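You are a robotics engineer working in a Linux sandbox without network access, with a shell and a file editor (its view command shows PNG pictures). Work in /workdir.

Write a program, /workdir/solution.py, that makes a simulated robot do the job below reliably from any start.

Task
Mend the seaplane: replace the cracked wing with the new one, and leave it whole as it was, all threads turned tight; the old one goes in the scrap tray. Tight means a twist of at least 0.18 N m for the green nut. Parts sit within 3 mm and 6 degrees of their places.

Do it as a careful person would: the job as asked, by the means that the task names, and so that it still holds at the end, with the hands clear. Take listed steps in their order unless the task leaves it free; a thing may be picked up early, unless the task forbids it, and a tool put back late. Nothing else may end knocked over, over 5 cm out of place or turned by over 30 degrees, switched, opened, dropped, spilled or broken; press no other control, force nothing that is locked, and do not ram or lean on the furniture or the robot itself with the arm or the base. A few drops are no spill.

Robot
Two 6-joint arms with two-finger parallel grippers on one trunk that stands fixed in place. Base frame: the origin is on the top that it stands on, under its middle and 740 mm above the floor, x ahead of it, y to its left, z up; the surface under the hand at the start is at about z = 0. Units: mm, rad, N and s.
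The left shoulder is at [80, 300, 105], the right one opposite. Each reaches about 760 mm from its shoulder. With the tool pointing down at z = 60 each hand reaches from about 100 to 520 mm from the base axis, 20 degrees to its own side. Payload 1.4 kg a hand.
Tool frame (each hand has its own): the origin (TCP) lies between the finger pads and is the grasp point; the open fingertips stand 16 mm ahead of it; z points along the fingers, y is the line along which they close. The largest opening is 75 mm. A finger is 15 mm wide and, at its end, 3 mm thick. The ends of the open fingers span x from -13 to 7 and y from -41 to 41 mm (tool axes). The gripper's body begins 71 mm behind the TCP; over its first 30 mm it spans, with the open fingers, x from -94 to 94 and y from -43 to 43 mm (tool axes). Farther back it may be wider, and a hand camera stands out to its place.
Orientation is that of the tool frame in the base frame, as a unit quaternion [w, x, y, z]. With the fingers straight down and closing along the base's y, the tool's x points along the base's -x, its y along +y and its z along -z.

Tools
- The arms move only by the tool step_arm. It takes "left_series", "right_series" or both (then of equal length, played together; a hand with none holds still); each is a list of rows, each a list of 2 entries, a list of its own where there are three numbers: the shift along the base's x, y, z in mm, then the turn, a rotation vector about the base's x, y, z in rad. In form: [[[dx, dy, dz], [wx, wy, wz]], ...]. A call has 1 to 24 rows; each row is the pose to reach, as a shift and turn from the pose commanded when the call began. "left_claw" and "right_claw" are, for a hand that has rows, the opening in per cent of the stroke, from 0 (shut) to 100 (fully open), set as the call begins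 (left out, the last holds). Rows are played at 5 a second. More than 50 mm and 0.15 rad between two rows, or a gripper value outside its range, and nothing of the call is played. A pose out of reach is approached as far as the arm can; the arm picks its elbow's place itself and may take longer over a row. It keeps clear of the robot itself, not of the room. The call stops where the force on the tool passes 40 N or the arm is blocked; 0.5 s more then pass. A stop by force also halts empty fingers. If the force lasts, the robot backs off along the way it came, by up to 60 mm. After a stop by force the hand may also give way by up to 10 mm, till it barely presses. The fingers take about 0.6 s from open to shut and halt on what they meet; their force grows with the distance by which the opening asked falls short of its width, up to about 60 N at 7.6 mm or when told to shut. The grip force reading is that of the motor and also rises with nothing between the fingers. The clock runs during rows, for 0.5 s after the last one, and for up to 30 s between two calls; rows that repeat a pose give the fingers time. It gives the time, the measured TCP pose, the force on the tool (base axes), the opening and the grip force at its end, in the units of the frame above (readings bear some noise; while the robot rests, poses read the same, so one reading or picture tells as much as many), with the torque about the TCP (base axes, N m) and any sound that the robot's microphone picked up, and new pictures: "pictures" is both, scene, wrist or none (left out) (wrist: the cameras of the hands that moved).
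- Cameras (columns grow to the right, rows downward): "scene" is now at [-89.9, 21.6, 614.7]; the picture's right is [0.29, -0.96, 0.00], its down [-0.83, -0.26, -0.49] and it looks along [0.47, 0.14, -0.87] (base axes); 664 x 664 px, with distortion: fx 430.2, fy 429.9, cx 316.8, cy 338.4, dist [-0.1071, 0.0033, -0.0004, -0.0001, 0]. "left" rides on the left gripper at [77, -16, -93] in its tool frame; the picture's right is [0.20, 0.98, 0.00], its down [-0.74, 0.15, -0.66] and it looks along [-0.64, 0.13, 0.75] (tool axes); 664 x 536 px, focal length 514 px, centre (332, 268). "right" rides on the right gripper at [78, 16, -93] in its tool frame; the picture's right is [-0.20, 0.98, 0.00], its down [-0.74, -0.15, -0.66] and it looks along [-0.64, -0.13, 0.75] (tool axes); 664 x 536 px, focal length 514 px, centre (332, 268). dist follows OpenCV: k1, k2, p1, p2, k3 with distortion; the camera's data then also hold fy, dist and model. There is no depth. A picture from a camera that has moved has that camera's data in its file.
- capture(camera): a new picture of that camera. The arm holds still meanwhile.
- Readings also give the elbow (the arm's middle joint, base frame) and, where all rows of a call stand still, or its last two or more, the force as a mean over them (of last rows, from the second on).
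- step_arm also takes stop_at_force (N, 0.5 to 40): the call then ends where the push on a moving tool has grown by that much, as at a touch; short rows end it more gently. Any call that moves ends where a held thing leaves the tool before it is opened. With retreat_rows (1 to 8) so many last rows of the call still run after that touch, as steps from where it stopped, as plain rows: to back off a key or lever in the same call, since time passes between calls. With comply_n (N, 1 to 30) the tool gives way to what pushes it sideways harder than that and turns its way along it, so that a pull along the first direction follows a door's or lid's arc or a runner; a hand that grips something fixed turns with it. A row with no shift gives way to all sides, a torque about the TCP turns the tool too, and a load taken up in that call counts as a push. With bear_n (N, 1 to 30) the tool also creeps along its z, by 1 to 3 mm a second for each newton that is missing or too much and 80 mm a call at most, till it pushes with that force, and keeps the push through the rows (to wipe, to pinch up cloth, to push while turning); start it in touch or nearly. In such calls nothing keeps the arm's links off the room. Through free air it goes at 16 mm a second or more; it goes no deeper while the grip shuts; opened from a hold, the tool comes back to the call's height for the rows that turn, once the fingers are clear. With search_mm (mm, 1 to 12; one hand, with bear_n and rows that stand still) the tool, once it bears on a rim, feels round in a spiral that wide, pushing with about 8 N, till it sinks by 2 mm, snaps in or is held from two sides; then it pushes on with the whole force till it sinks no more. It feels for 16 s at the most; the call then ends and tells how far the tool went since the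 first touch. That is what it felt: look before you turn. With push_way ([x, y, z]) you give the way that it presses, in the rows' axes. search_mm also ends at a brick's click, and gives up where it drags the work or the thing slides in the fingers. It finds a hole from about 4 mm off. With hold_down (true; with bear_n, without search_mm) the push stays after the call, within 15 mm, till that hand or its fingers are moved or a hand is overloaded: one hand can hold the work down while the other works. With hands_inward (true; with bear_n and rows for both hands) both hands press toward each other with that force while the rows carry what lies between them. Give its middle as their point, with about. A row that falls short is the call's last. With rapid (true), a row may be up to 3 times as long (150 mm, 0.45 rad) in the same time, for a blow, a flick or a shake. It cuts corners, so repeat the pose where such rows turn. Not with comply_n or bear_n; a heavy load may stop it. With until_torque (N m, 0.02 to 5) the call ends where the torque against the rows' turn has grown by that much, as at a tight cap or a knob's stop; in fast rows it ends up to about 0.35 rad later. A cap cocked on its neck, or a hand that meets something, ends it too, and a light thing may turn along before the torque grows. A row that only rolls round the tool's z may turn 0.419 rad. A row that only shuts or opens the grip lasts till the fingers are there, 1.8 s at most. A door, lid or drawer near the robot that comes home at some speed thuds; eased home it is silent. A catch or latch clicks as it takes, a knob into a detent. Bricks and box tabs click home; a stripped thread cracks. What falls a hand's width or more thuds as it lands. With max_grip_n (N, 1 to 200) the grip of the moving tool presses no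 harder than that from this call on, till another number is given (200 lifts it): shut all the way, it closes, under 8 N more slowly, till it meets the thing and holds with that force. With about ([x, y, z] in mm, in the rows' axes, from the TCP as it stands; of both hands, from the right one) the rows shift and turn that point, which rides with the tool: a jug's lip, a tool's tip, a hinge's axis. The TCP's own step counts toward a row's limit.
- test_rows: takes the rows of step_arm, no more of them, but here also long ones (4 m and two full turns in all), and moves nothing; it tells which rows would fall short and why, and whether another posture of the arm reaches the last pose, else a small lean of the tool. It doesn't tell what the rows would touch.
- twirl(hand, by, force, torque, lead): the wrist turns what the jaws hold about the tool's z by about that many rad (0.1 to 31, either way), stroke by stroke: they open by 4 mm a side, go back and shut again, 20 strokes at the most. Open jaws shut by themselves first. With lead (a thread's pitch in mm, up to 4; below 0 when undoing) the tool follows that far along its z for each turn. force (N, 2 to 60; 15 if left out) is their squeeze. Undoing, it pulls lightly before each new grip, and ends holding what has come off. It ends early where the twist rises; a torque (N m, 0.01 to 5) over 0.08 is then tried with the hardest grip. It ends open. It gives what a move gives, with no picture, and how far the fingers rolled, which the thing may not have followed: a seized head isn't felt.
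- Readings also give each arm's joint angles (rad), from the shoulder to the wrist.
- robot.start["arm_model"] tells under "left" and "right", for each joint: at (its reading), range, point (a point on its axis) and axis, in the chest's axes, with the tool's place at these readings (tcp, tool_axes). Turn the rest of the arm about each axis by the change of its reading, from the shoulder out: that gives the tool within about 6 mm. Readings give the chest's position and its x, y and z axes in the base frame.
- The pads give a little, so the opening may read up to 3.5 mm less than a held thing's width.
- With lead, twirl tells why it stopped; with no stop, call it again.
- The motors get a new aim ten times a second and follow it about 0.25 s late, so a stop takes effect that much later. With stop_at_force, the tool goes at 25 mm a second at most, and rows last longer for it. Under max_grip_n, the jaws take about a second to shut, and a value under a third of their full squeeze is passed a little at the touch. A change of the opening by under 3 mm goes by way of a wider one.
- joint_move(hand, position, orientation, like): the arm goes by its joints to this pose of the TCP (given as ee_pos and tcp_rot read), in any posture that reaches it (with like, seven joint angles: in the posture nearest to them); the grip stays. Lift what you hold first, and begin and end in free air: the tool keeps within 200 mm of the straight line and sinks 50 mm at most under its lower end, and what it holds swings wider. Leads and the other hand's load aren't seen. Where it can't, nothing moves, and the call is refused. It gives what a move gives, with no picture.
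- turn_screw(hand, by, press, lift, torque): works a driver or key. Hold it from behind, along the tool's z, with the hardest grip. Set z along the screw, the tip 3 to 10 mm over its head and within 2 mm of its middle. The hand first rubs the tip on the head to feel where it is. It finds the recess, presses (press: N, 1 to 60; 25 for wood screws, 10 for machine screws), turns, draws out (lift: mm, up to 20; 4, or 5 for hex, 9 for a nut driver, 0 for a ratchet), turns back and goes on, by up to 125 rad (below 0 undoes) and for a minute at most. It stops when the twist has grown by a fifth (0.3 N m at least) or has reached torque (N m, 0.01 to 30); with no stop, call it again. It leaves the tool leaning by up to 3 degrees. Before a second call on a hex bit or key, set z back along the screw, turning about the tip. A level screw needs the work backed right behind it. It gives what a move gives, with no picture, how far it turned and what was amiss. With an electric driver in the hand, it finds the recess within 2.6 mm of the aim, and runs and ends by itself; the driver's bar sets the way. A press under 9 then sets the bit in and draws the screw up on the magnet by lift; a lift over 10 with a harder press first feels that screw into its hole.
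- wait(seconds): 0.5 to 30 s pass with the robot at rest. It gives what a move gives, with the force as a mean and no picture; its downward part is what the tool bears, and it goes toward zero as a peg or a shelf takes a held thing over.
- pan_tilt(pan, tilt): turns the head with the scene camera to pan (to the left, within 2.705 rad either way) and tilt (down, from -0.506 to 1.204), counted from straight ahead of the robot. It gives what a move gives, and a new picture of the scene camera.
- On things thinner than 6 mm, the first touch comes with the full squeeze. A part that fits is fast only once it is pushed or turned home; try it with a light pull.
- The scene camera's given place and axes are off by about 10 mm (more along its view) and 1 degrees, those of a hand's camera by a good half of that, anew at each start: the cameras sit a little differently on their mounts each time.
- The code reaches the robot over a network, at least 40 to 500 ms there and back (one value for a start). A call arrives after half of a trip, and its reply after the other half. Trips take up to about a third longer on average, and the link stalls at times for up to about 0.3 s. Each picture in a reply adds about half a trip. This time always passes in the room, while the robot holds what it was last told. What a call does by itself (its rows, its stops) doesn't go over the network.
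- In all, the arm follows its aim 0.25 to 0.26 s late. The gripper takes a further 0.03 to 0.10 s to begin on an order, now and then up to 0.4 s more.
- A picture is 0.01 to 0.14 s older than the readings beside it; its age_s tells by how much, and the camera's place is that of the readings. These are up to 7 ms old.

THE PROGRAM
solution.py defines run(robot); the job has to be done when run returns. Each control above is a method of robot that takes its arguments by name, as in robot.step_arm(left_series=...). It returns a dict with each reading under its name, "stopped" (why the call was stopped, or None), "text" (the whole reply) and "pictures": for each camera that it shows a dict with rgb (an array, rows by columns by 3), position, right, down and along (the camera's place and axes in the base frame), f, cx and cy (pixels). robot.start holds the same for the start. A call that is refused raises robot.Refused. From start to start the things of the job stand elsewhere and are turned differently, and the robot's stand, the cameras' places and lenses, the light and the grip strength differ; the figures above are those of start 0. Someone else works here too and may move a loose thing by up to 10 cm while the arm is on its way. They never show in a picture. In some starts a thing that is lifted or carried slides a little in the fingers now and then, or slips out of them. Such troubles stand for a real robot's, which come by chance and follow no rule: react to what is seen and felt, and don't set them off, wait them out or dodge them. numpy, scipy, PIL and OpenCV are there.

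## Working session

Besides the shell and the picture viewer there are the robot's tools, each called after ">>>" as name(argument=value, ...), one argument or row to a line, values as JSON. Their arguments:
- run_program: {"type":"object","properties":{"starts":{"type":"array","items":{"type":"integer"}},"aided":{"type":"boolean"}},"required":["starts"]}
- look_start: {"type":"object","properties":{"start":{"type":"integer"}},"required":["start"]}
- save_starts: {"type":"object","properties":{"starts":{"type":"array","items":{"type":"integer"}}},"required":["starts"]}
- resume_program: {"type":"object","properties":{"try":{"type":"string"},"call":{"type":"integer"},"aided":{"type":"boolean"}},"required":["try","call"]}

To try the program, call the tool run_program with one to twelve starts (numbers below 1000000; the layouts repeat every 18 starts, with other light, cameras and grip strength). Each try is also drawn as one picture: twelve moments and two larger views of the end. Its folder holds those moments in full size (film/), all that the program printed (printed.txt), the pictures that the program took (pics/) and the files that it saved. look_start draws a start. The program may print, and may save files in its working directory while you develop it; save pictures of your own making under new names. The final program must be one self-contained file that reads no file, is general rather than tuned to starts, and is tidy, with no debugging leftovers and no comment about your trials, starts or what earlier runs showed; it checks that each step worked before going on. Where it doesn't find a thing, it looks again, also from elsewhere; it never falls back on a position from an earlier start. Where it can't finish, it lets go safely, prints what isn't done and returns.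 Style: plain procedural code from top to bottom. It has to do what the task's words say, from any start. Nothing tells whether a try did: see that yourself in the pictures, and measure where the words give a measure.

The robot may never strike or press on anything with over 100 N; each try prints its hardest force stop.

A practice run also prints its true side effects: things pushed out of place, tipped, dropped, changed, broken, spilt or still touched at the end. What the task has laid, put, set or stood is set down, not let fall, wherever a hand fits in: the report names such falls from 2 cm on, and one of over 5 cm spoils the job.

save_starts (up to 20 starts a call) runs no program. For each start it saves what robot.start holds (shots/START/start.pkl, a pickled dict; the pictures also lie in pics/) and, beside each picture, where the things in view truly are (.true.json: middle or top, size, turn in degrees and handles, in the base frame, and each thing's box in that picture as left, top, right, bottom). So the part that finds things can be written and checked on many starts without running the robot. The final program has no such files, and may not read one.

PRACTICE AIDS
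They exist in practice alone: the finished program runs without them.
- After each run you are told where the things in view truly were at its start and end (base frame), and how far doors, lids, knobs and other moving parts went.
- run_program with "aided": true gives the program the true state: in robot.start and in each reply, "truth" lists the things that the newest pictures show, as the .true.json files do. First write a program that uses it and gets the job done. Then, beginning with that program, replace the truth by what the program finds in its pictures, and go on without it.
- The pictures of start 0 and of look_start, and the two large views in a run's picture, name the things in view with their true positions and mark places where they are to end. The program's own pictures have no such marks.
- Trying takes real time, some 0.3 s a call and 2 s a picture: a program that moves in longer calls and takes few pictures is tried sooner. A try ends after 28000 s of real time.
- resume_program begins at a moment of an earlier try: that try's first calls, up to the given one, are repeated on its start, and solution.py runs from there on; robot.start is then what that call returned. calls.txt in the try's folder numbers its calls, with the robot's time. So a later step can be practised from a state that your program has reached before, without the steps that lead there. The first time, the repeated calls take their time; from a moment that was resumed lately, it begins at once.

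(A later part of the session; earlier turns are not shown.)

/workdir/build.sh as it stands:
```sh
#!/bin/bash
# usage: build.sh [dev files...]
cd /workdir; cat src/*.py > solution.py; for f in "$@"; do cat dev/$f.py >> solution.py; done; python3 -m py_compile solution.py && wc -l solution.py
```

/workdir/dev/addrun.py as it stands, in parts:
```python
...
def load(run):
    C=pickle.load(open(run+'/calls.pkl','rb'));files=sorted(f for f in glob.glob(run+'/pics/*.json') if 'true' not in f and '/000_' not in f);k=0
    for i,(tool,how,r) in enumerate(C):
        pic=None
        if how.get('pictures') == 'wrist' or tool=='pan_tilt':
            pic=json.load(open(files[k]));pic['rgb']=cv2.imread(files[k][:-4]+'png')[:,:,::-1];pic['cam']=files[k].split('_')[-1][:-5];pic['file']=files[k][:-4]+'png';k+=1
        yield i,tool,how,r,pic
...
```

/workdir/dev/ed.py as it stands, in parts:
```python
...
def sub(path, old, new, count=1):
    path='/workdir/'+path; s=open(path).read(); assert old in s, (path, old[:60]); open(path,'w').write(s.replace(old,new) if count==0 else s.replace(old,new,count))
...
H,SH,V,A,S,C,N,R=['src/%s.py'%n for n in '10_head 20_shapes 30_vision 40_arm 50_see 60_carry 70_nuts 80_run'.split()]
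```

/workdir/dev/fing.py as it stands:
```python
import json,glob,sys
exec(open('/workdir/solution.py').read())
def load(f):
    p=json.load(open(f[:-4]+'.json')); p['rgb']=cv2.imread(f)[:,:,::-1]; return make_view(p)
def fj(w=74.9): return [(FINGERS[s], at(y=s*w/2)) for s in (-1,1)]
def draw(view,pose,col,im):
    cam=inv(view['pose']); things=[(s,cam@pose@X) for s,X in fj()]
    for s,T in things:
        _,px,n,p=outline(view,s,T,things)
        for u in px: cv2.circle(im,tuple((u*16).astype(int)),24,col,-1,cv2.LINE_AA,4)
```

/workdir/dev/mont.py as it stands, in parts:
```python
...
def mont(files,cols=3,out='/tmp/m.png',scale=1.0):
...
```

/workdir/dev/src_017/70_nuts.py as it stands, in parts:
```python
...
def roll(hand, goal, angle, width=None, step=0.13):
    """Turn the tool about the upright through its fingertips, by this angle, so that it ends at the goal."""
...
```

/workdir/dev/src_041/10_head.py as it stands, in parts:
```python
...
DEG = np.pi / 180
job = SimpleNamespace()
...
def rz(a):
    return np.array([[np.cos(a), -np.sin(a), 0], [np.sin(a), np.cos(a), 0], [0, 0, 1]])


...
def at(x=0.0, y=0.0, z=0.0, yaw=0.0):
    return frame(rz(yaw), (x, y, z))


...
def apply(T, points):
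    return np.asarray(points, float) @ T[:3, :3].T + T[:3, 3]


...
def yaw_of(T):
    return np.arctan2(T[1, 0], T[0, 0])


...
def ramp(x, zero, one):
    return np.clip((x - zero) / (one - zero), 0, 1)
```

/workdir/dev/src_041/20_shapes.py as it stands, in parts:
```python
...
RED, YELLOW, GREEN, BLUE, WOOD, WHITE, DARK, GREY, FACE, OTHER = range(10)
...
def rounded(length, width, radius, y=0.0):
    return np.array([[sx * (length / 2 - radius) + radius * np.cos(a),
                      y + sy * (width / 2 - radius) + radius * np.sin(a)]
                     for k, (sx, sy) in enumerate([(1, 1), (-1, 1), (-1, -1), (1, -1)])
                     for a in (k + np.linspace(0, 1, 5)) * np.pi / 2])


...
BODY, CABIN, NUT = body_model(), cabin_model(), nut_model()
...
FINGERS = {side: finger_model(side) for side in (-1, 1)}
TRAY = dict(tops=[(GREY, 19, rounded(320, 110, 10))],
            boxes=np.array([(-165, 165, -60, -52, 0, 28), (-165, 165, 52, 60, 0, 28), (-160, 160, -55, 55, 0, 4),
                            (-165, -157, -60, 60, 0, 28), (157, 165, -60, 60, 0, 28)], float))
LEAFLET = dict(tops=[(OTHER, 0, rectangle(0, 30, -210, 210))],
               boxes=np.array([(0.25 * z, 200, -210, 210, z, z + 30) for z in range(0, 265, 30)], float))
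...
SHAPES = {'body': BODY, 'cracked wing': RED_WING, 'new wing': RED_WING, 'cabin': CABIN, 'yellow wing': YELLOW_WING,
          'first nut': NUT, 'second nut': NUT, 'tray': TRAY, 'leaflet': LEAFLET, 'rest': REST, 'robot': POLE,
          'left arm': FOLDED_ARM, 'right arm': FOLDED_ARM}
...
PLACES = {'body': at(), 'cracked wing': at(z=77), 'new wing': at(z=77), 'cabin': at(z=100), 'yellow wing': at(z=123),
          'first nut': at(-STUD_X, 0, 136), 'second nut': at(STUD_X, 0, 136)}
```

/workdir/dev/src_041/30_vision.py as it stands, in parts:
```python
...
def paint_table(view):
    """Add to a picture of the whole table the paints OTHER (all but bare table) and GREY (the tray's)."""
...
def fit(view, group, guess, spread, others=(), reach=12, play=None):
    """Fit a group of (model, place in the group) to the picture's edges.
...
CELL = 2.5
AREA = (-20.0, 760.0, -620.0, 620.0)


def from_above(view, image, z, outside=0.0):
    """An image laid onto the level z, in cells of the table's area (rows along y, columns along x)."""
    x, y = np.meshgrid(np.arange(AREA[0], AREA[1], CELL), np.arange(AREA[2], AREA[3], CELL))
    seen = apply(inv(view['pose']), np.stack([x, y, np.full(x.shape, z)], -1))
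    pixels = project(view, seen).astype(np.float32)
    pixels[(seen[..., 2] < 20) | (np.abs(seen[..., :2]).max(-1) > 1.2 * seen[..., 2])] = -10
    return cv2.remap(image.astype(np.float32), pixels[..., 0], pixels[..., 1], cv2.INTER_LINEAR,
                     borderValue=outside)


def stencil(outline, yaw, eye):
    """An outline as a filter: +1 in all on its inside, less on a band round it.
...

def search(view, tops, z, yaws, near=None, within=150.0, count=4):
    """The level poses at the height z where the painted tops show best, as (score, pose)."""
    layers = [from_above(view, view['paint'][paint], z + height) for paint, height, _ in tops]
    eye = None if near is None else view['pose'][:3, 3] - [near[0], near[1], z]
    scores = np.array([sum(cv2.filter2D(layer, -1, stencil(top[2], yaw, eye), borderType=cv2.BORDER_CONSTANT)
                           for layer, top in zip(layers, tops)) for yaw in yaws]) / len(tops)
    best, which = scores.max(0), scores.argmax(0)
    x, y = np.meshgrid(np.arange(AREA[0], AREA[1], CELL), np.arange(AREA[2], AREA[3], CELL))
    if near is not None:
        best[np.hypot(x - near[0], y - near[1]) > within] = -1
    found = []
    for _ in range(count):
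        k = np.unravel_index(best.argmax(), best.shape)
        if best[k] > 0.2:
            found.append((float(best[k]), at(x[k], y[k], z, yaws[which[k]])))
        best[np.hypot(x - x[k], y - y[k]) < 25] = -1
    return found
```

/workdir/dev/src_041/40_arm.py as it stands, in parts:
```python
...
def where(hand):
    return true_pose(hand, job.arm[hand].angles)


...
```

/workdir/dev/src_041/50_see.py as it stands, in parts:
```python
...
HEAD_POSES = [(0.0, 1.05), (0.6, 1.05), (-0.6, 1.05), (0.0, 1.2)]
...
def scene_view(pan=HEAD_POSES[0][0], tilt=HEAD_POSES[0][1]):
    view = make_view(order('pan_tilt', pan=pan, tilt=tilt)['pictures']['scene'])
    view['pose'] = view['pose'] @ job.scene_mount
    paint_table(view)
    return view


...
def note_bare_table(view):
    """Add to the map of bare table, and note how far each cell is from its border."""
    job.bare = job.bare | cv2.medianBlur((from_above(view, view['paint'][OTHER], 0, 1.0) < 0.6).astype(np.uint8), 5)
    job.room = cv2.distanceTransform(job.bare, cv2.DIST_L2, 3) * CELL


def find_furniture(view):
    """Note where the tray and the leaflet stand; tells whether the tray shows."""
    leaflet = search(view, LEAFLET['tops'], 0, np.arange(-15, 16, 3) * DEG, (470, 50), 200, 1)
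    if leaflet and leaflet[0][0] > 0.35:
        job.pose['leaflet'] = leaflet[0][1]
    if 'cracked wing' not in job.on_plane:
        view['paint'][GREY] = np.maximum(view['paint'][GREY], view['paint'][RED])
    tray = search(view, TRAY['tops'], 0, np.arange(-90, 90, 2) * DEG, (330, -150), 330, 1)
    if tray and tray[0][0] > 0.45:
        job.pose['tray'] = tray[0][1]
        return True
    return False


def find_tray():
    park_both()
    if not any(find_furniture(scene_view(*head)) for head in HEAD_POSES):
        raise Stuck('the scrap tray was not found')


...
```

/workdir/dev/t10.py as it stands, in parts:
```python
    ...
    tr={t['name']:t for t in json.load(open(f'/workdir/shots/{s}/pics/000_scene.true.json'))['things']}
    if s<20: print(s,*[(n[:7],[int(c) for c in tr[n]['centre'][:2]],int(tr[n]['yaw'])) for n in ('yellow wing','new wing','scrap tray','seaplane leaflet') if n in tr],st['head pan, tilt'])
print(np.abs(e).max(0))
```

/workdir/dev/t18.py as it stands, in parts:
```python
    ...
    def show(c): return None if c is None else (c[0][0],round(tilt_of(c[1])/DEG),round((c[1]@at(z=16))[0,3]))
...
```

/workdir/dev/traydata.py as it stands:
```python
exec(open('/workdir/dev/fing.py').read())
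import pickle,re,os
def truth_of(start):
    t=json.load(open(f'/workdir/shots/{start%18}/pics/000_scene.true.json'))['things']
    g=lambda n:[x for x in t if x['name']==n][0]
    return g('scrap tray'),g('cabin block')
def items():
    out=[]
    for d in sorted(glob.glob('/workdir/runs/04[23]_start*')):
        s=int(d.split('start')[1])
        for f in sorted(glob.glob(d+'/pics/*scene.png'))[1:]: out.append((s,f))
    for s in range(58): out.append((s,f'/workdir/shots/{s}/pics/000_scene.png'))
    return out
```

View /tmp/m.png

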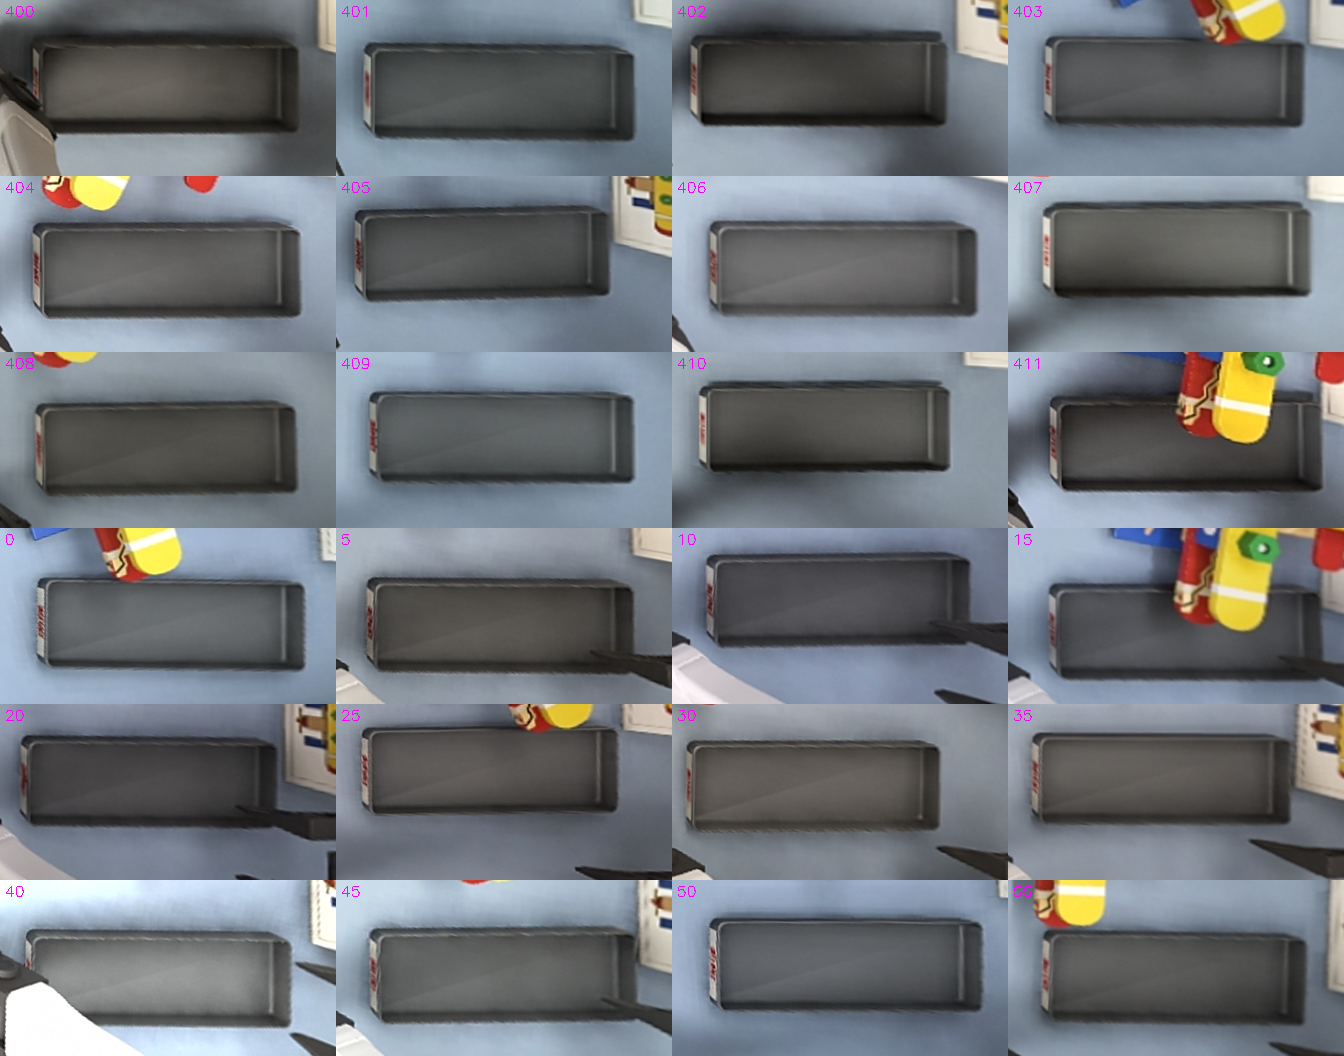

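```bash
cd /workdir && cat > /tmp/mk.py <<'E'
exec(open('/workdir/dev/traydata.py').read())
names=[n for n in PLACES if n!='new wing']
group=[(SHAPES[n],PLACES[n]) for n in names]
tops=[(YELLOW,127,rounded(240,48,20)),BODY['tops'][0]]
M=pickle.load(open('/workdir/dev/scene_mounts.pkl','rb')) if os.path.exists('/workdir/dev/scene_mounts.pkl') else {}
for s,f in items():
    if s in M: continue
    v=load(f); _,c=truth_of(s)
    home=at(*c['centre'][:2],0,c['yaw']*DEG)
    for _,pose in search(v,tops,0,yaw_of(home)+np.arange(-6,7,6)*DEG,count=2):
        found=fit(v,group,pose,[30,30,10,0.015,0.015,0.2],reach=8)
        if found.share>0.45:
            M[s]=inv(v['pose'])@home@inv(found.pose)@v['pose']; break
    else: print('none',s)
pickle.dump(M,open('/workdir/dev/scene_mounts.pkl','wb')); print(len(M))
E
time python3 /tmp/mk.py
cat > /tmp/b.py <<'E'
exec(open('/workdir/dev/traydata.py').read())
import time
M=pickle.load(open('/workdir/dev/scene_mounts.pkl','rb'))
X,Y=np.meshgrid(np.arange(AREA[0], AREA[1], CELL), np.arange(AREA[2], AREA[3], CELL))
def box_edges(view, size, yaws):
    light=np.log(cv2.GaussianBlur(view['rgb'].sum(2),(0,0),0.8)+0.1)
    foot,rim=(np.dstack(np.gradient(from_above(view,light,z,np.nan))[::-1]) for z in (0,size[2]))
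    foot,rim=np.nan_to_num(foot),np.nan_to_num(rim)
    foot,rim=(g-cv2.GaussianBlur(g,(0,0),3) for g in (foot,rim))
    sight=(np.dstack([X,Y])-view['pose'][:2,3]).astype(np.float32)
    out=[]
    for yaw in yaws:
        sides=[]
        for k in range(4):
            R=rz(yaw+k*np.pi/2)[:2,:2].astype(np.float32); n=R[:,0]
            e=ramp(np.where(sight@n>0,rim@n,foot@n),0.0,0.06)
            half,length=size[k%2]/2,size[1-k%2]/2-10
            pts=np.round(np.array([R@[half,t] for t in np.linspace(-length,length,8 if k%2==0 else 16)])/CELL).astype(int)
            sides.append(sum(np.roll(e,(-py,-px),(0,1)) for px,py in pts))
        out.append(sum(sides)/48)
    return np.array(out)
yaws=np.arange(-90,90,2)*DEG
def peak(S):
    b,w=S.max(0),S.argmax(0); b[np.hypot(X-330,Y+150)>330]=-1
    k=np.unravel_index(b.argmax(),b.shape); r=(b[k],X[k],Y[k],yaws[w[k]]/DEG,w[k],k)
    b[np.hypot(X-X[k],Y-Y[k])<25]=-1
    return r,b.max()
for s,f in items()[int(sys.argv[1])::2]:
    if s<58 and s%2: continue
    v=load(f); v['pose']=v['pose']@M[s]; paint_table(v); t,_=truth_of(s); x,y=t['centre'][:2]
    t0=time.time()
    layer=from_above(v,v['paint'][GREY],19)
    P=np.array([cv2.filter2D(layer,-1,stencil(TRAY['tops'][0][2],yaw,None),borderType=cv2.BORDER_CONSTANT) for yaw in yaws])
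    t1=time.time()
    E=box_edges(v,(320,110,28),yaws)
    line=f'{s:3d} {f[-13:-10]} '
    for S in (P,E,E+0.5*P):
        r,sec=peak(S); line+=f'| {r[0]:.2f}/{sec:.2f} {r[1]-x:6.1f} {r[2]-y:6.1f} {r[3]:4.0f} '
    print(line,f'E {E[r[4]][r[5]]:.2f} P {P[r[4]][r[5]]:.2f}',flush=True)
E
(OMP_NUM_THREADS=1 python3 /tmp/b.py 0 > /tmp/b0.txt & OMP_NUM_THREADS=1 python3 /tmp/b.py 1 > /tmp/b1.txt; wait); sort -n /tmp/b0.txt /tmp/b1.txt
```

```text
70
  0 000 | 0.96/0.83    2.5    0.0    0 | 0.85/0.68    2.5    0.0    0 | 1.33/1.08    2.5    0.0    0  E 0.85 P 0.96
  2 000 | 0.72/0.65   -7.5    0.0    2 | 0.77/0.62    0.0    0.0    0 | 1.10/0.94    0.0    0.0    0  E 0.77 P 0.66
  4 000 | 0.78/0.71    7.5    2.5   -2 | 0.77/0.67    0.0    0.0    0 | 1.12/0.97    0.0    0.0    0  E 0.77 P 0.70
  6 000 | 0.75/0.71  -15.0    0.0    0 | 0.83/0.70    2.5    0.0    0 | 1.18/1.06    2.5    0.0    0  E 0.83 P 0.70
  8 000 | 0.76/0.71  -10.0    2.5    2 | 0.85/0.70   -2.5    0.0    0 | 1.21/1.05   -2.5    0.0    0  E 0.85 P 0.71
 10 000 | 0.82/0.80  -12.5    0.0    0 | 0.82/0.71   -2.5    0.0    0 | 1.21/1.09   -2.5    0.0    0  E 0.82 P 0.79
 12 000 | 0.86/0.77    5.0   -5.0    0 | 0.83/0.70    0.0   -2.5    0 | 1.25/1.07    0.0   -2.5    0  E 0.83 P 0.84
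 14 000 | 0.96/0.83    5.0    0.0    0 | 0.81/0.68    2.5    0.0    0 | 1.29/1.07    2.5    0.0    0  E 0.81 P 0.96
 16 000 | 0.97/0.82    0.0    0.0    0 | 0.87/0.75   -2.5    0.0    0 | 1.34/1.15   -2.5    0.0    0  E 0.87 P 0.96
 18 000 | 0.91/0.81    2.5   -2.5    0 | 0.86/0.59    0.0    0.0    0 | 1.31/0.98    0.0    0.0    0  E 0.86 P 0.90
 20 000 | 0.76/0.70  -12.5    0.0    0 | 0.84/0.72    2.5    0.0    0 | 1.19/1.08    2.5    0.0    0  E 0.84 P 0.70
 22 000 | 0.68/0.63    5.0   17.5    2 | 0.78/0.69   -2.5    0.0    0 | 1.06/0.93    0.0    0.0    0  E 0.77 P 0.57
 24 000 | 0.67/0.64    7.5    0.0   -2 | 0.73/0.62   -2.5    0.0    0 | 1.04/0.91   -2.5    0.0    0  E 0.73 P 0.61
 26 000 | 0.82/0.79   10.0    0.0    0 | 0.83/0.71    2.5    0.0    0 | 1.22/1.07    2.5    0.0    0  E 0.83 P 0.78
 28 000 | 0.83/0.81  -12.5    0.0    0 | 0.82/0.71    0.0   -2.5    0 | 1.21/1.10    2.5    0.0    0  E 0.81 P 0.79
 30 000 | 0.85/0.74    0.0   -5.0    0 | 0.82/0.64    0.0   -2.5    0 | 1.25/1.00    0.0   -2.5    0  E 0.82 P 0.85
 32 000 | 0.93/0.80    5.0   -2.5    0 | 0.84/0.69    2.5    0.0    0 | 1.30/1.07    2.5    0.0    0  E 0.84 P 0.92
 34 000 | 0.99/0.82    2.5    2.5    0 | 0.88/0.79   -5.0    2.5    0 | 1.35/1.21   -5.0    2.5    0  E 0.88 P 0.93
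 36 000 | 0.96/0.82    5.0    0.0    0 | 0.83/0.70    0.0    0.0    0 | 1.30/1.09    0.0    0.0    0  E 0.83 P 0.94
 38 000 | 0.80/0.74  -12.5    0.0    0 | 0.80/0.72   -2.5    0.0    0 | 1.18/1.10   -2.5    0.0    0  E 0.80 P 0.77
 40 000 | 0.72/0.65    7.5    2.5   -2 | 0.74/0.72   -2.5   -2.5    0 | 1.04/0.98    2.5    0.0    0  E 0.71 P 0.66
 42 000 | 0.77/0.71  -12.5    0.0    0 | 0.85/0.71   -2.5    0.0    0 | 1.22/1.07   -2.5    0.0    0  E 0.85 P 0.73
 44 000 | 0.71/0.68  -17.5    2.5    2 | 0.85/0.71   -2.5    0.0    0 | 1.19/1.04   -2.5    0.0    0  E 0.85 P 0.67
 46 000 | 0.78/0.78  -15.0    0.0    0 | 0.82/0.72    2.5    0.0    0 | 1.20/1.09    2.5    0.0    0  E 0.82 P 0.76
 48 000 | 0.85/0.75    5.0   -2.5    0 | 0.84/0.71    0.0   -2.5    0 | 1.25/1.06    0.0   -2.5    0  E 0.84 P 0.82
 50 000 | 0.93/0.79    5.0    0.0    0 | 0.85/0.72   -2.5    2.5    0 | 1.26/1.10   -2.5    2.5    0  E 0.85 P 0.83
 52 000 | 0.98/0.83    0.0    0.0    0 | 0.87/0.75   -5.0    0.0    0 | 1.34/1.15   -2.5    0.0    0  E 0.86 P 0.96
 54 000 | 0.95/0.82    5.0    2.5    0 | 0.81/0.69    2.5    0.0    0 | 1.29/1.08    2.5    0.0    0  E 0.81 P 0.95
 56 000 | 0.70/0.67    7.5    2.5    0 | 0.78/0.69   -2.5    2.5    0 | 1.12/1.02   10.0    2.5    0  E 0.77 P 0.69
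400 006 | 0.60/0.59  130.0   -5.0  -40 | 0.91/0.78   -2.5    0.0    0 | 1.17/1.05   -2.5    0.0    0  E 0.91 P 0.52
400 007 | 0.66/0.63 -130.0   27.5   16 | 0.59/0.54   22.5  112.5    0 | 0.67/0.62 -120.0    0.0    2  E 0.45 P 0.44
400 008 | 0.59/0.58    7.5   12.5    6 | 0.86/0.77   -5.0    2.5    0 | 1.12/1.01   -5.0    2.5    0  E 0.86 P 0.53
401 006 | 0.76/0.69    5.0    0.0   -2 | 0.84/0.71    0.0    0.0    0 | 1.20/1.03    0.0    0.0    0  E 0.84 P 0.73
401 007 | 0.78/0.73    5.0    0.0    4 | 0.67/0.60    0.0   -2.5    0 | 1.01/0.91    0.0   -2.5    0  E 0.67 P 0.68
401 008 | 0.80/0.76    7.5    2.5    0 | 0.88/0.74   -2.5    0.0    0 | 1.25/1.08   -2.5    0.0    0  E 0.88 P 0.74
402 006 | 0.68/0.62    7.5    2.5    2 | 0.84/0.68   -2.5    0.0    0 | 1.13/0.96   -2.5    2.5    0  E 0.84 P 0.58
402 007 | 0.72/0.67   10.0    0.0    2 | 0.84/0.69   -2.5    2.5    0 | 1.15/0.97   -2.5    2.5    0  E 0.84 P 0.61
402 008 | 0.69/0.61    7.5    2.5    2 | 0.82/0.67   -2.5    5.0    0 | 1.12/0.95   -2.5    5.0    0  E 0.82 P 0.59
403 006 | 0.90/0.78    2.5   -2.5    0 | 0.81/0.71   -2.5    0.0    0 | 1.23/1.07   -2.5    0.0    0  E 0.81 P 0.84
403 007 | 0.85/0.73    2.5   -2.5    0 | 0.79/0.66    0.0    0.0    0 | 1.19/1.01    0.0    0.0    0  E 0.79 P 0.81
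403 008 | 0.91/0.79    0.0    0.0    0 | 0.76/0.68    0.0    2.5    0 | 1.19/1.04    0.0    2.5    0  E 0.76 P 0.88
404 006 | 0.72/0.66    7.5    2.5    0 | 0.89/0.74    0.0    0.0    0 | 1.21/1.04    0.0    0.0    0  E 0.89 P 0.65
404 007 | 0.71/0.69  -10.0   37.5   12 | 0.49/0.49   25.0  115.0    0 | 0.61/0.60 -167.5   10.0   -2  E 0.38 P 0.46
404 008 | 0.79/0.71    5.0    2.5    0 | 0.83/0.67   -5.0    0.0    0 | 1.18/0.99   -5.0    2.5    0  E 0.82 P 0.72
405 006 | 0.79/0.74    5.0    0.0   -2 | 0.79/0.71   -5.0    0.0    0 | 1.16/1.06    0.0    0.0    0  E 0.79 P 0.74
405 007 | 0.83/0.80    2.5    2.5    0 | 0.60/0.53   -2.5    0.0    0 | 0.95/0.86   -2.5    0.0    0  E 0.60 P 0.71
405 008 | 0.84/0.77    7.5    0.0   -2 | 0.82/0.70    0.0   -2.5    0 | 1.19/1.04    0.0   -2.5    0  E 0.82 P 0.74
406 006 | 0.85/0.80    7.5   -2.5    0 | 0.98/0.70    0.0   -2.5    0 | 1.38/1.07    0.0   -2.5    0  E 0.98 P 0.80
406 007 | 0.77/0.72   -5.0    7.5    4 | 0.52/0.48    2.5   -5.0    0 | 0.84/0.68    0.0   -2.5    0  E 0.51 P 0.65
406 008 | 0.93/0.84    5.0    0.0    0 | 0.90/0.70   -2.5    0.0    0 | 1.35/1.10   -2.5    0.0    0  E 0.90 P 0.90
407 006 | 0.86/0.71    2.5    2.5    0 | 0.87/0.77   -2.5    2.5    0 | 1.28/1.10   -2.5    2.5    0  E 0.87 P 0.83
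407 007 | 0.83/0.69    5.0    2.5    0 | 0.85/0.77    0.0    5.0    0 | 1.25/1.09    2.5    2.5    0  E 0.84 P 0.82
407 008 | 0.85/0.72    0.0    2.5    0 | 0.85/0.76   -5.0    5.0    0 | 1.25/1.09   -5.0    5.0    0  E 0.85 P 0.79
408 006 | 0.90/0.80    5.0   -2.5    0 | 0.86/0.71    0.0   -2.5    0 | 1.31/1.10    0.0   -2.5    0  E 0.86 P 0.89
408 007 | 0.81/0.73    5.0   -2.5   -2 | 0.86/0.73    0.0   -5.0    0 | 1.24/1.07    0.0   -5.0    0  E 0.86 P 0.75
408 008 | 0.95/0.82    0.0   -2.5    0 | 0.83/0.72   -5.0   -2.5    0 | 1.28/1.13   -2.5   -2.5    0  E 0.81 P 0.94
409 006 | 0.93/0.81    2.5   -2.5    0 | 0.89/0.75    2.5    0.0    0 | 1.33/1.13    2.5    0.0    0  E 0.89 P 0.90
409 007 | 0.90/0.78    5.0   -2.5    0 | 0.88/0.74    5.0    0.0    0 | 1.33/1.11    5.0    0.0    0  E 0.88 P 0.90
409 008 | 0.95/0.82    0.0   -2.5    0 | 0.87/0.71   -2.5    0.0    0 | 1.32/1.09    0.0    0.0    0  E 0.86 P 0.92
410 006 | 0.84/0.69    5.0    2.5    0 | 0.84/0.77   -2.5    5.0    0 | 1.24/1.09   -2.5    5.0    0  E 0.84 P 0.79
410 007 | 0.84/0.70    5.0    5.0    0 | 0.88/0.77    0.0    5.0    0 | 1.27/1.10    0.0    5.0    0  E 0.88 P 0.79
410 008 | 0.85/0.71    2.5    5.0    0 | 0.84/0.77   -5.0    7.5    0 | 1.24/1.10   -2.5    7.5    0  E 0.84 P 0.80
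411 006 | 0.59/0.58 -170.0    7.5   -4 | 0.81/0.65   -5.0    2.5    0 | 1.03/0.85   -5.0    2.5    0  E 0.81 P 0.44
411 007 | 0.58/0.57 -172.5    7.5   -4 | 0.60/0.59  222.5  122.5   -8 | 0.84/0.82 -172.5    7.5   -4  E 0.54 P 0.58
411 008 | 0.62/0.57    7.5   -2.5    0 | 0.76/0.61   -2.5    2.5    0 | 1.00/0.84   -2.5    2.5    0  E 0.76 P 0.47
real	0m11.143s
user	0m20.785s
sys	0m0.184s
```

```bash
cd /workdir && python3 - <<'E'
s=open('/tmp/b.py').read()
s=s[:s.index('def peak(S)')]+'''
for s,f in items()[int(sys.argv[1])::2]:
    if s<58 and s%2==0 and s%4: continue
    v=load(f); v['pose']=v['pose']@M[s]; paint_table(v); t,_=truth_of(s); x,y=t['centre'][:2]
    layer=from_above(v,v['paint'][GREY],19)
    P=np.array([cv2.filter2D(layer,-1,stencil(TRAY['tops'][0][2],yaw,None),borderType=cv2.BORDER_CONSTANT) for yaw in yaws])
    E=box_edges(v,(320,110,28),yaws)
    true=(np.abs(yaws)<3*DEG)[:,None,None]&(np.hypot(X-x,Y-y)<12)
    false=~((np.abs(yaws)<7*DEG)[:,None,None]&(np.abs(Y-y)<15)&(np.abs(X-x)<160))
    line=f'{s:3d} {f[-13:-10]} '
    for S in (E,E+0.3*P):
        F=np.where(false,S,-1); k=np.unravel_index(F.argmax(),F.shape)
        line+=f'{S[true].max():.2f} {F[k]:.2f} {X[k[1:]]:.0f} {Y[k[1:]]:.0f} {yaws[k[0]]/DEG:.0f} '
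    print(line,flush=True)
'''
open('/tmp/c.py','w').write(s)
E
(OMP_NUM_THREADS=1 python3 /tmp/c.py 0 > /tmp/b0.txt & OMP_NUM_THREADS=1 python3 /tmp/c.py 1 > /tmp/b1.txt; wait); cat /tmp/b0.txt /tmp/b1.txt | grep -v ' 007 ' | awk '{print $3-$4, $8-$9, $0}' | sort -n | head -12;  cat /tmp/b0.txt /tmp/b1.txt | grep -v ' 007 ' | sort -k3 -n | head -4; cat /tmp/b0.txt /tmp/b1.txt | sort -k4 -n | tail -4; cat /tmp/b0.txt /tmp/b1.txt | sort -k9 -n | tail -3;  cat /tmp/b0.txt /tmp/b1.txt | wc -l
```

```text
0.07 0.18  33 000 0.73 0.66 560 -185 -14 0.90 0.72 182 -270 0 
0.1 0.17  51 000 0.71 0.61 575 -140 -8 0.87 0.70 182 -270 0 
0.11 0.19  15 000 0.72 0.61 575 -142 -8 0.89 0.70 182 -270 0 
0.16 0.22 411 006 0.81 0.65 578 -142 -8 0.94 0.72 185 -260 -4 
0.17 0.21 411 008 0.76 0.59 568 -188 -14 0.90 0.69 188 -268 0 
0.18 0.21  24 000 0.73 0.55 188 -268 0 0.92 0.71 188 -268 0 
0.2 0.21  23 000 0.78 0.58 185 -262 -2 0.97 0.76 185 -262 -2 
0.21 0.23  56 000 0.78 0.57 188 -262 -2 0.98 0.75 188 -262 -2 
0.21 0.3  45 000 0.74 0.53 182 -270 0 0.98 0.68 182 -270 0 
0.21 0.4   4 000 0.77 0.56 328 -210 0 0.98 0.58 275 -338 0 
0.21 0.41 403 008 0.76 0.55 460 -62 88 1.02 0.61 460 -62 -90 
0.22 0.28  40 000 0.74 0.52 330 -208 0 0.91 0.63 492 -320 0 
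 51 000 0.71 0.61 575 -140 -8 0.87 0.70 182 -270 0 
 15 000 0.72 0.61 575 -142 -8 0.89 0.70 182 -270 0 
 24 000 0.73 0.55 188 -268 0 0.92 0.71 188 -268 0 
 33 000 0.73 0.66 560 -185 -14 0.90 0.72 182 -270 0 
 15 000 0.72 0.61 575 -142 -8 0.89 0.70 182 -270 0 
 51 000 0.71 0.61 575 -140 -8 0.87 0.70 182 -270 0 
411 006 0.81 0.65 578 -142 -8 0.94 0.72 185 -260 -4 
 33 000 0.73 0.66 560 -185 -14 0.90 0.72 182 -270 0 
411 007 0.59 0.60 578 -148 -8 0.73 0.72 182 -262 -4 
 56 000 0.78 0.57 188 -262 -2 0.98 0.75 188 -262 -2 
 23 000 0.78 0.58 185 -262 -2 0.97 0.76 185 -262 -2 
80
```

```bash
cd /workdir && cat dev/ed.py | head -20 && python3 - <<'E'
exec(open('dev/ed.py').read())
sub(V,"""AREA = (-20.0, 760.0, -620.0, 620.0)
""","""AREA = (-20.0, 760.0, -620.0, 620.0)
CELLS = np.dstack(np.meshgrid(np.arange(AREA[0], AREA[1], CELL), np.arange(AREA[2], AREA[3], CELL)))
""")
sub(V,"""    x, y = np.meshgrid(np.arange(AREA[0], AREA[1], CELL), np.arange(AREA[2], AREA[3], CELL))
    seen = apply(inv(view['pose']), np.stack([x, y, np.full(x.shape, z)], -1))
""","""    seen = apply(inv(view['pose']), np.dstack([CELLS, np.full(CELLS.shape[:2], z)]))
""")
s=open(V).read()
i=s.index('def search(view')
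s=s[:i]+'''def paint_scores(view, tops, z, yaws, eye=None):
    """For each turn and cell, how well the painted tops of a thing there at the height z show."""
    layers = [from_above(view, view['paint'][paint], z + height) for paint, height, _ in tops]
    return np.array([sum(cv2.filter2D(layer, -1, stencil(top[2], yaw, eye), borderType=cv2.BORDER_CONSTANT)
                         for layer, top in zip(layers, tops)) for yaw in yaws]) / len(tops)


def box_scores(view, size, yaws):
    """For each turn and cell, how much of the outline of a dark box there shows as a sharp edge, unlike a shadow's."""
    def side(yaw, depth, length):
        out, along = rz(yaw)[:2, :2].T.astype(np.float32)
        edge = ramp(np.where(sight @ out > 0, rim @ out, base @ out), 0, 0.06)
        points = [out * depth / 2 + along * t for t in np.linspace(-1, 1, 4 + length // 26) * (length / 2 - 10)]
        return [np.roll(edge, -np.round(point / CELL).astype(int), (1, 0)) for point in points]

    light = np.log(cv2.GaussianBlur(view['rgb'].sum(2), (0, 0), 0.8) + 0.1)
    slopes = (np.nan_to_num(np.dstack(np.gradient(from_above(view, light, z, np.nan))[::-1])) for z in (0, size[2]))
    base, rim = (slope - cv2.GaussianBlur(slope, (0, 0), 3) for slope in slopes)
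    sight = (CELLS - view['pose'][:2, 3]).astype(np.float32)
    return np.array([np.mean([edge for k in range(4) for edge in side(yaw + k * np.pi / 2, *np.roll(size[:2], k))], 0)
                     for yaw in yaws])


def peaks(scores, z, yaws, count, near=None, within=np.inf):
    """The level poses at the height z that score best, as (score, pose)."""
    best, which, found = scores.max(0), scores.argmax(0), []
    if near is not None:
        best[np.linalg.norm(CELLS - near[:2], axis=2) > within] = -1
    for _ in range(count):
        k = np.unravel_index(best.argmax(), best.shape)
        if best[k] > 0.2:
            found.append((float(best[k]), at(*CELLS[k], z, yaws[which[k]])))
        best[np.linalg.norm(CELLS - CELLS[k], axis=2) < 25] = -1
    return found


def search(view, tops, z, yaws, near=None, within=150.0, count=4):
    """The level poses at the height z where the painted tops show best, as (score, pose)."""
    eye = None if near is None else view['pose'][:3, 3] - [near[0], near[1], z]
    return peaks(paint_scores(view, tops, z, yaws, eye), z, yaws, count, near, within)


'''
open(V,'w').write(s)
sub(S,'''def find_furniture(view):
    """Note where the tray and the leaflet stand; tells whether the tray shows."""''','''def find_furniture(view, least=0.8):
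    """Note where the tray and the leaflet stand; tells whether the tray shows at least so well."""''')
sub(S,'''    tray = search(view, TRAY['tops'], 0, np.arange(-90, 90, 2) * DEG, (330, -150), 330, 1)
    if tray and tray[0][0] > 0.45:''','''    yaws = np.arange(-90, 90, 2) * DEG
    tray = peaks(box_scores(view, TRAY['size'], yaws) + 0.3 * paint_scores(view, TRAY['tops'], 0, yaws), 0, yaws, 1)
    if tray and tray[0][0] > least:''')
sub(S,"""    if not any(find_furniture(scene_view(*head)) for head in HEAD_POSES):""","""    if not any(find_furniture(scene_view(*head), least) for least, head in product((0.8, 0.65), HEAD_POSES)):""")
sub(SH,"TRAY = dict(tops=[(GREY","TRAY = dict(size=(320, 110, 28), tops=[(GREY")
E
./build.sh && python3 dev/unused.py; tail -c 200 dev/src_041/30_vision.py | od -c | tail -3; tail -c 50 src/30_vision.py | od -c | tail -3
cat > /tmp/d.py <<'E'
exec(open('/workdir/dev/traydata.py').read())
import time
M=pickle.load(open('/workdir/dev/scene_mounts.pkl','rb'))
_peaks=peaks
def peaks(*a,**k):
    r=_peaks(*a,**k); job.last=r; return r
for s,f in items()[int(sys.argv[1])::2]:
    v=load(f); v['pose']=v['pose']@M[s]; paint_table(v); t,_=truth_of(s); x,y=t['centre'][:2]
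    job.pose={}; job.on_plane=['cracked wing']; t0=time.time()
    ok=find_furniture(v); sc,T=job.last[0]
    print(s,f[-13:-10],ok,f'{sc:.2f} {np.hypot(T[0,3]-x,T[1,3]-y):.1f} {yaw_of(T)/DEG:.0f} {time.time()-t0:.1f}',flush=True)
E
(OMP_NUM_THREADS=1 python3 /tmp/d.py 0 > /tmp/b0.txt & OMP_NUM_THREADS=1 python3 /tmp/d.py 1 > /tmp/b1.txt; wait); cat /tmp/b[01].txt | grep False; cat /tmp/b[01].txt | grep True | sort -k5 -n | tail -4; cat /tmp/b[01].txt | grep True | wc -l
```

```text
import re
def sub(path, old, new, count=1):
    path='/workdir/'+path; s=open(path).read(); assert old in s, (path, old[:60]); open(path,'w').write(s.replace(old,new) if count==0 else s.replace(old,new,count))
def fn(path, name, new):
    path='/workdir/'+path; s=open(path).read()
    i=s.index('\ndef '+name+'(')+1; j=re.search(r'\n\n\n(?=\S)|\n*\Z', s[i:]).start()+i
    open(path,'w').write(s[:i]+new.strip('\n')+s[j:] if new.strip() else s[:i]+s[j:].lstrip('\n'))
H,SH,V,A,S,C,N,R=['src/%s.py'%n for n in '10_head 20_shapes 30_vision 40_arm 50_see 60_carry 70_nuts 80_run'.split()]
2290 solution.py
unused []
undefined set()
triple blanks 0 section heads ['\n\n\n', '\n\n\n', '\n\n\n', '\n\n\n', '\n\n\n', '\n\n\n', '\n\n\n', '\n\n\n', '\n\n\n']
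0000260   =       -   1  \n                   r   e   t   u   r   n    
0000300   f   o   u   n   d  \n  \n  \n
0000310
0000040   ,       n   e   a   r   ,       w   i   t   h   i   n   )  \n
0000060  \n  \n
0000062
411 007 False 0.73 7.9 0 1.4
400 007 False 0.61 115.2 0 1.6
404 007 False 0.60 688.4 -90 1.6
406 007 False 0.71 2.5 0 1.6
411 006 True 0.94 5.6 0 1.4
407 008 True 1.09 7.1 0 1.5
35 000 True 1.07 7.9 0 1.2
410 008 True 1.08 7.9 0 1.4
90
```

```bash
cd /workdir && cat > /tmp/e.py <<'E'
exec(open('/workdir/dev/traydata.py').read())
sys.path.insert(0,'/workdir/dev'); from mont import mont
M=pickle.load(open('/workdir/dev/scene_mounts.pkl','rb'))
ims=[]; errs=[]
for s,f in items():
    if s<58: continue
    v=load(f); v['pose']=v['pose']@M[s]; paint_table(v)
    t=[x for x in json.load(open(f'/workdir/shots/{s%18}/pics/000_scene.true.json'))['things'] if x['name']=='seaplane leaflet'][0]
    T=at(*t['centre'][:2],0,(t['yaw']+90)*DEG)@at(-96)
    r=search(v, LEAFLET['tops'], 0, np.arange(-15, 16, 3) * DEG, (470, 50), 200, 1)
    d=inv(T)@r[0][1] if r else None
    errs.append(f'{s} {f[-13:-10]} '+(f'{r[0][0]:.2f} {d[0,3]:.0f} {d[1,3]:.0f} {yaw_of(d)/DEG:.0f}' if r else 'none'))
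    if f.endswith('006_scene.png'): job.bare=np.uint8(0); base=from_above(v,v['rgb'],0)[:,:,::-1]
    note_bare_table(v)
    if f.endswith('008_scene.png'):
        im=base.copy(); im[job.bare==0]=im[job.bare==0]*0.5+[0.4,0,0.4]
        im=np.ascontiguousarray((im*255).astype(np.uint8).transpose(1,0,2)[::-1,::-1]); cv2.putText(im,str(s),(4,16),0,0.5,(255,255,255),1); ims.append(im)
for k in range(0,len(errs),3): print(' | '.join(errs[k:k+3]))
mont(ims,3,scale=0.9)
E
python3 /tmp/e.py
```

```text
400 006 0.65 5 2 -1 | 400 007 0.67 5 -0 -1 | 400 008 0.65 3 2 -1
401 006 0.60 6 -1 1 | 401 007 0.60 6 -3 1 | 401 008 0.61 6 -1 1
402 006 0.63 7 3 -1 | 402 007 0.64 7 3 -1 | 402 008 0.64 4 3 -1
403 006 0.60 6 4 -1 | 403 007 0.61 6 4 -1 | 403 008 0.53 6 1 -1
404 006 0.66 5 1 1 | 404 007 0.66 10 -0 1 | 404 008 0.61 3 -14 1
405 006 0.64 6 -2 0 | 405 007 0.64 4 -2 0 | 405 008 0.63 9 -2 0
406 006 0.63 7 -2 2 | 406 007 0.62 12 -4 2 | 406 008 0.60 3 -10 2
407 006 0.64 6 4 -1 | 407 007 0.64 9 4 -1 | 407 008 0.56 4 -3 -1
408 006 0.62 7 -6 1 | 408 007 0.61 7 -6 1 | 408 008 0.59 4 -8 1
409 006 0.55 5 5 -1 | 409 007 0.56 8 5 -1 | 409 008 0.44 -104 -23 2
410 006 0.64 5 4 2 | 410 007 0.65 5 4 2 | 410 008 0.57 2 -19 2
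411 006 0.56 2 -1 -2 | 411 007 0.56 -0 -1 -2 | 411 008 0.56 5 -0 -2
```

View /tmp/m.png

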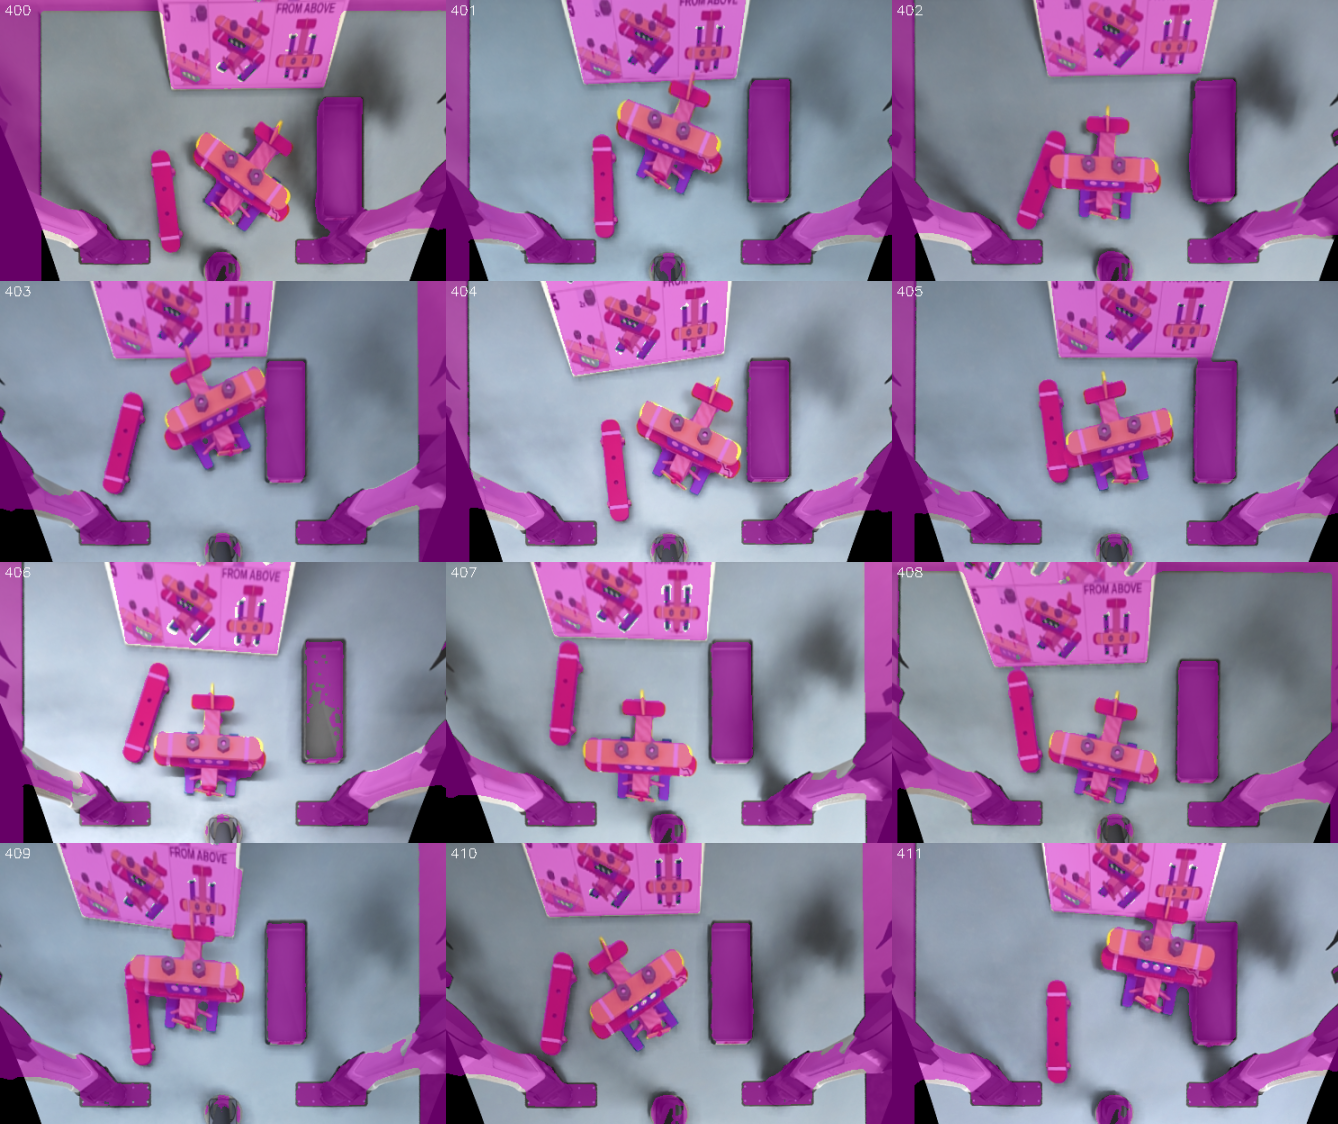

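```bash
cd /workdir && python3 - <<'E'
exec(open('dev/ed.py').read())
sub(S,"leaflet[0][0] > 0.35:","leaflet[0][0] > (0.5 if 'leaflet' in job.pose else 0.35):")
E
./build.sh && python3 dev/unused.py && cp -r src dev/src_043 && ./build.sh hook && rm -f runs/0[0-3]*/f*.jpg runs/0[0-2]*/fits.pkl; df -h /workdir | tail -1
```

```text
2290 solution.py
unused []
undefined set()
triple blanks 0 section heads ['\n\n\n', '\n\n\n', '\n\n\n', '\n\n\n', '\n\n\n', '\n\n\n', '\n\n\n', '\n\n\n', '\n\n\n']
2374 solution.py
/dev/vda        252G  3.8G   78G   5% /
```

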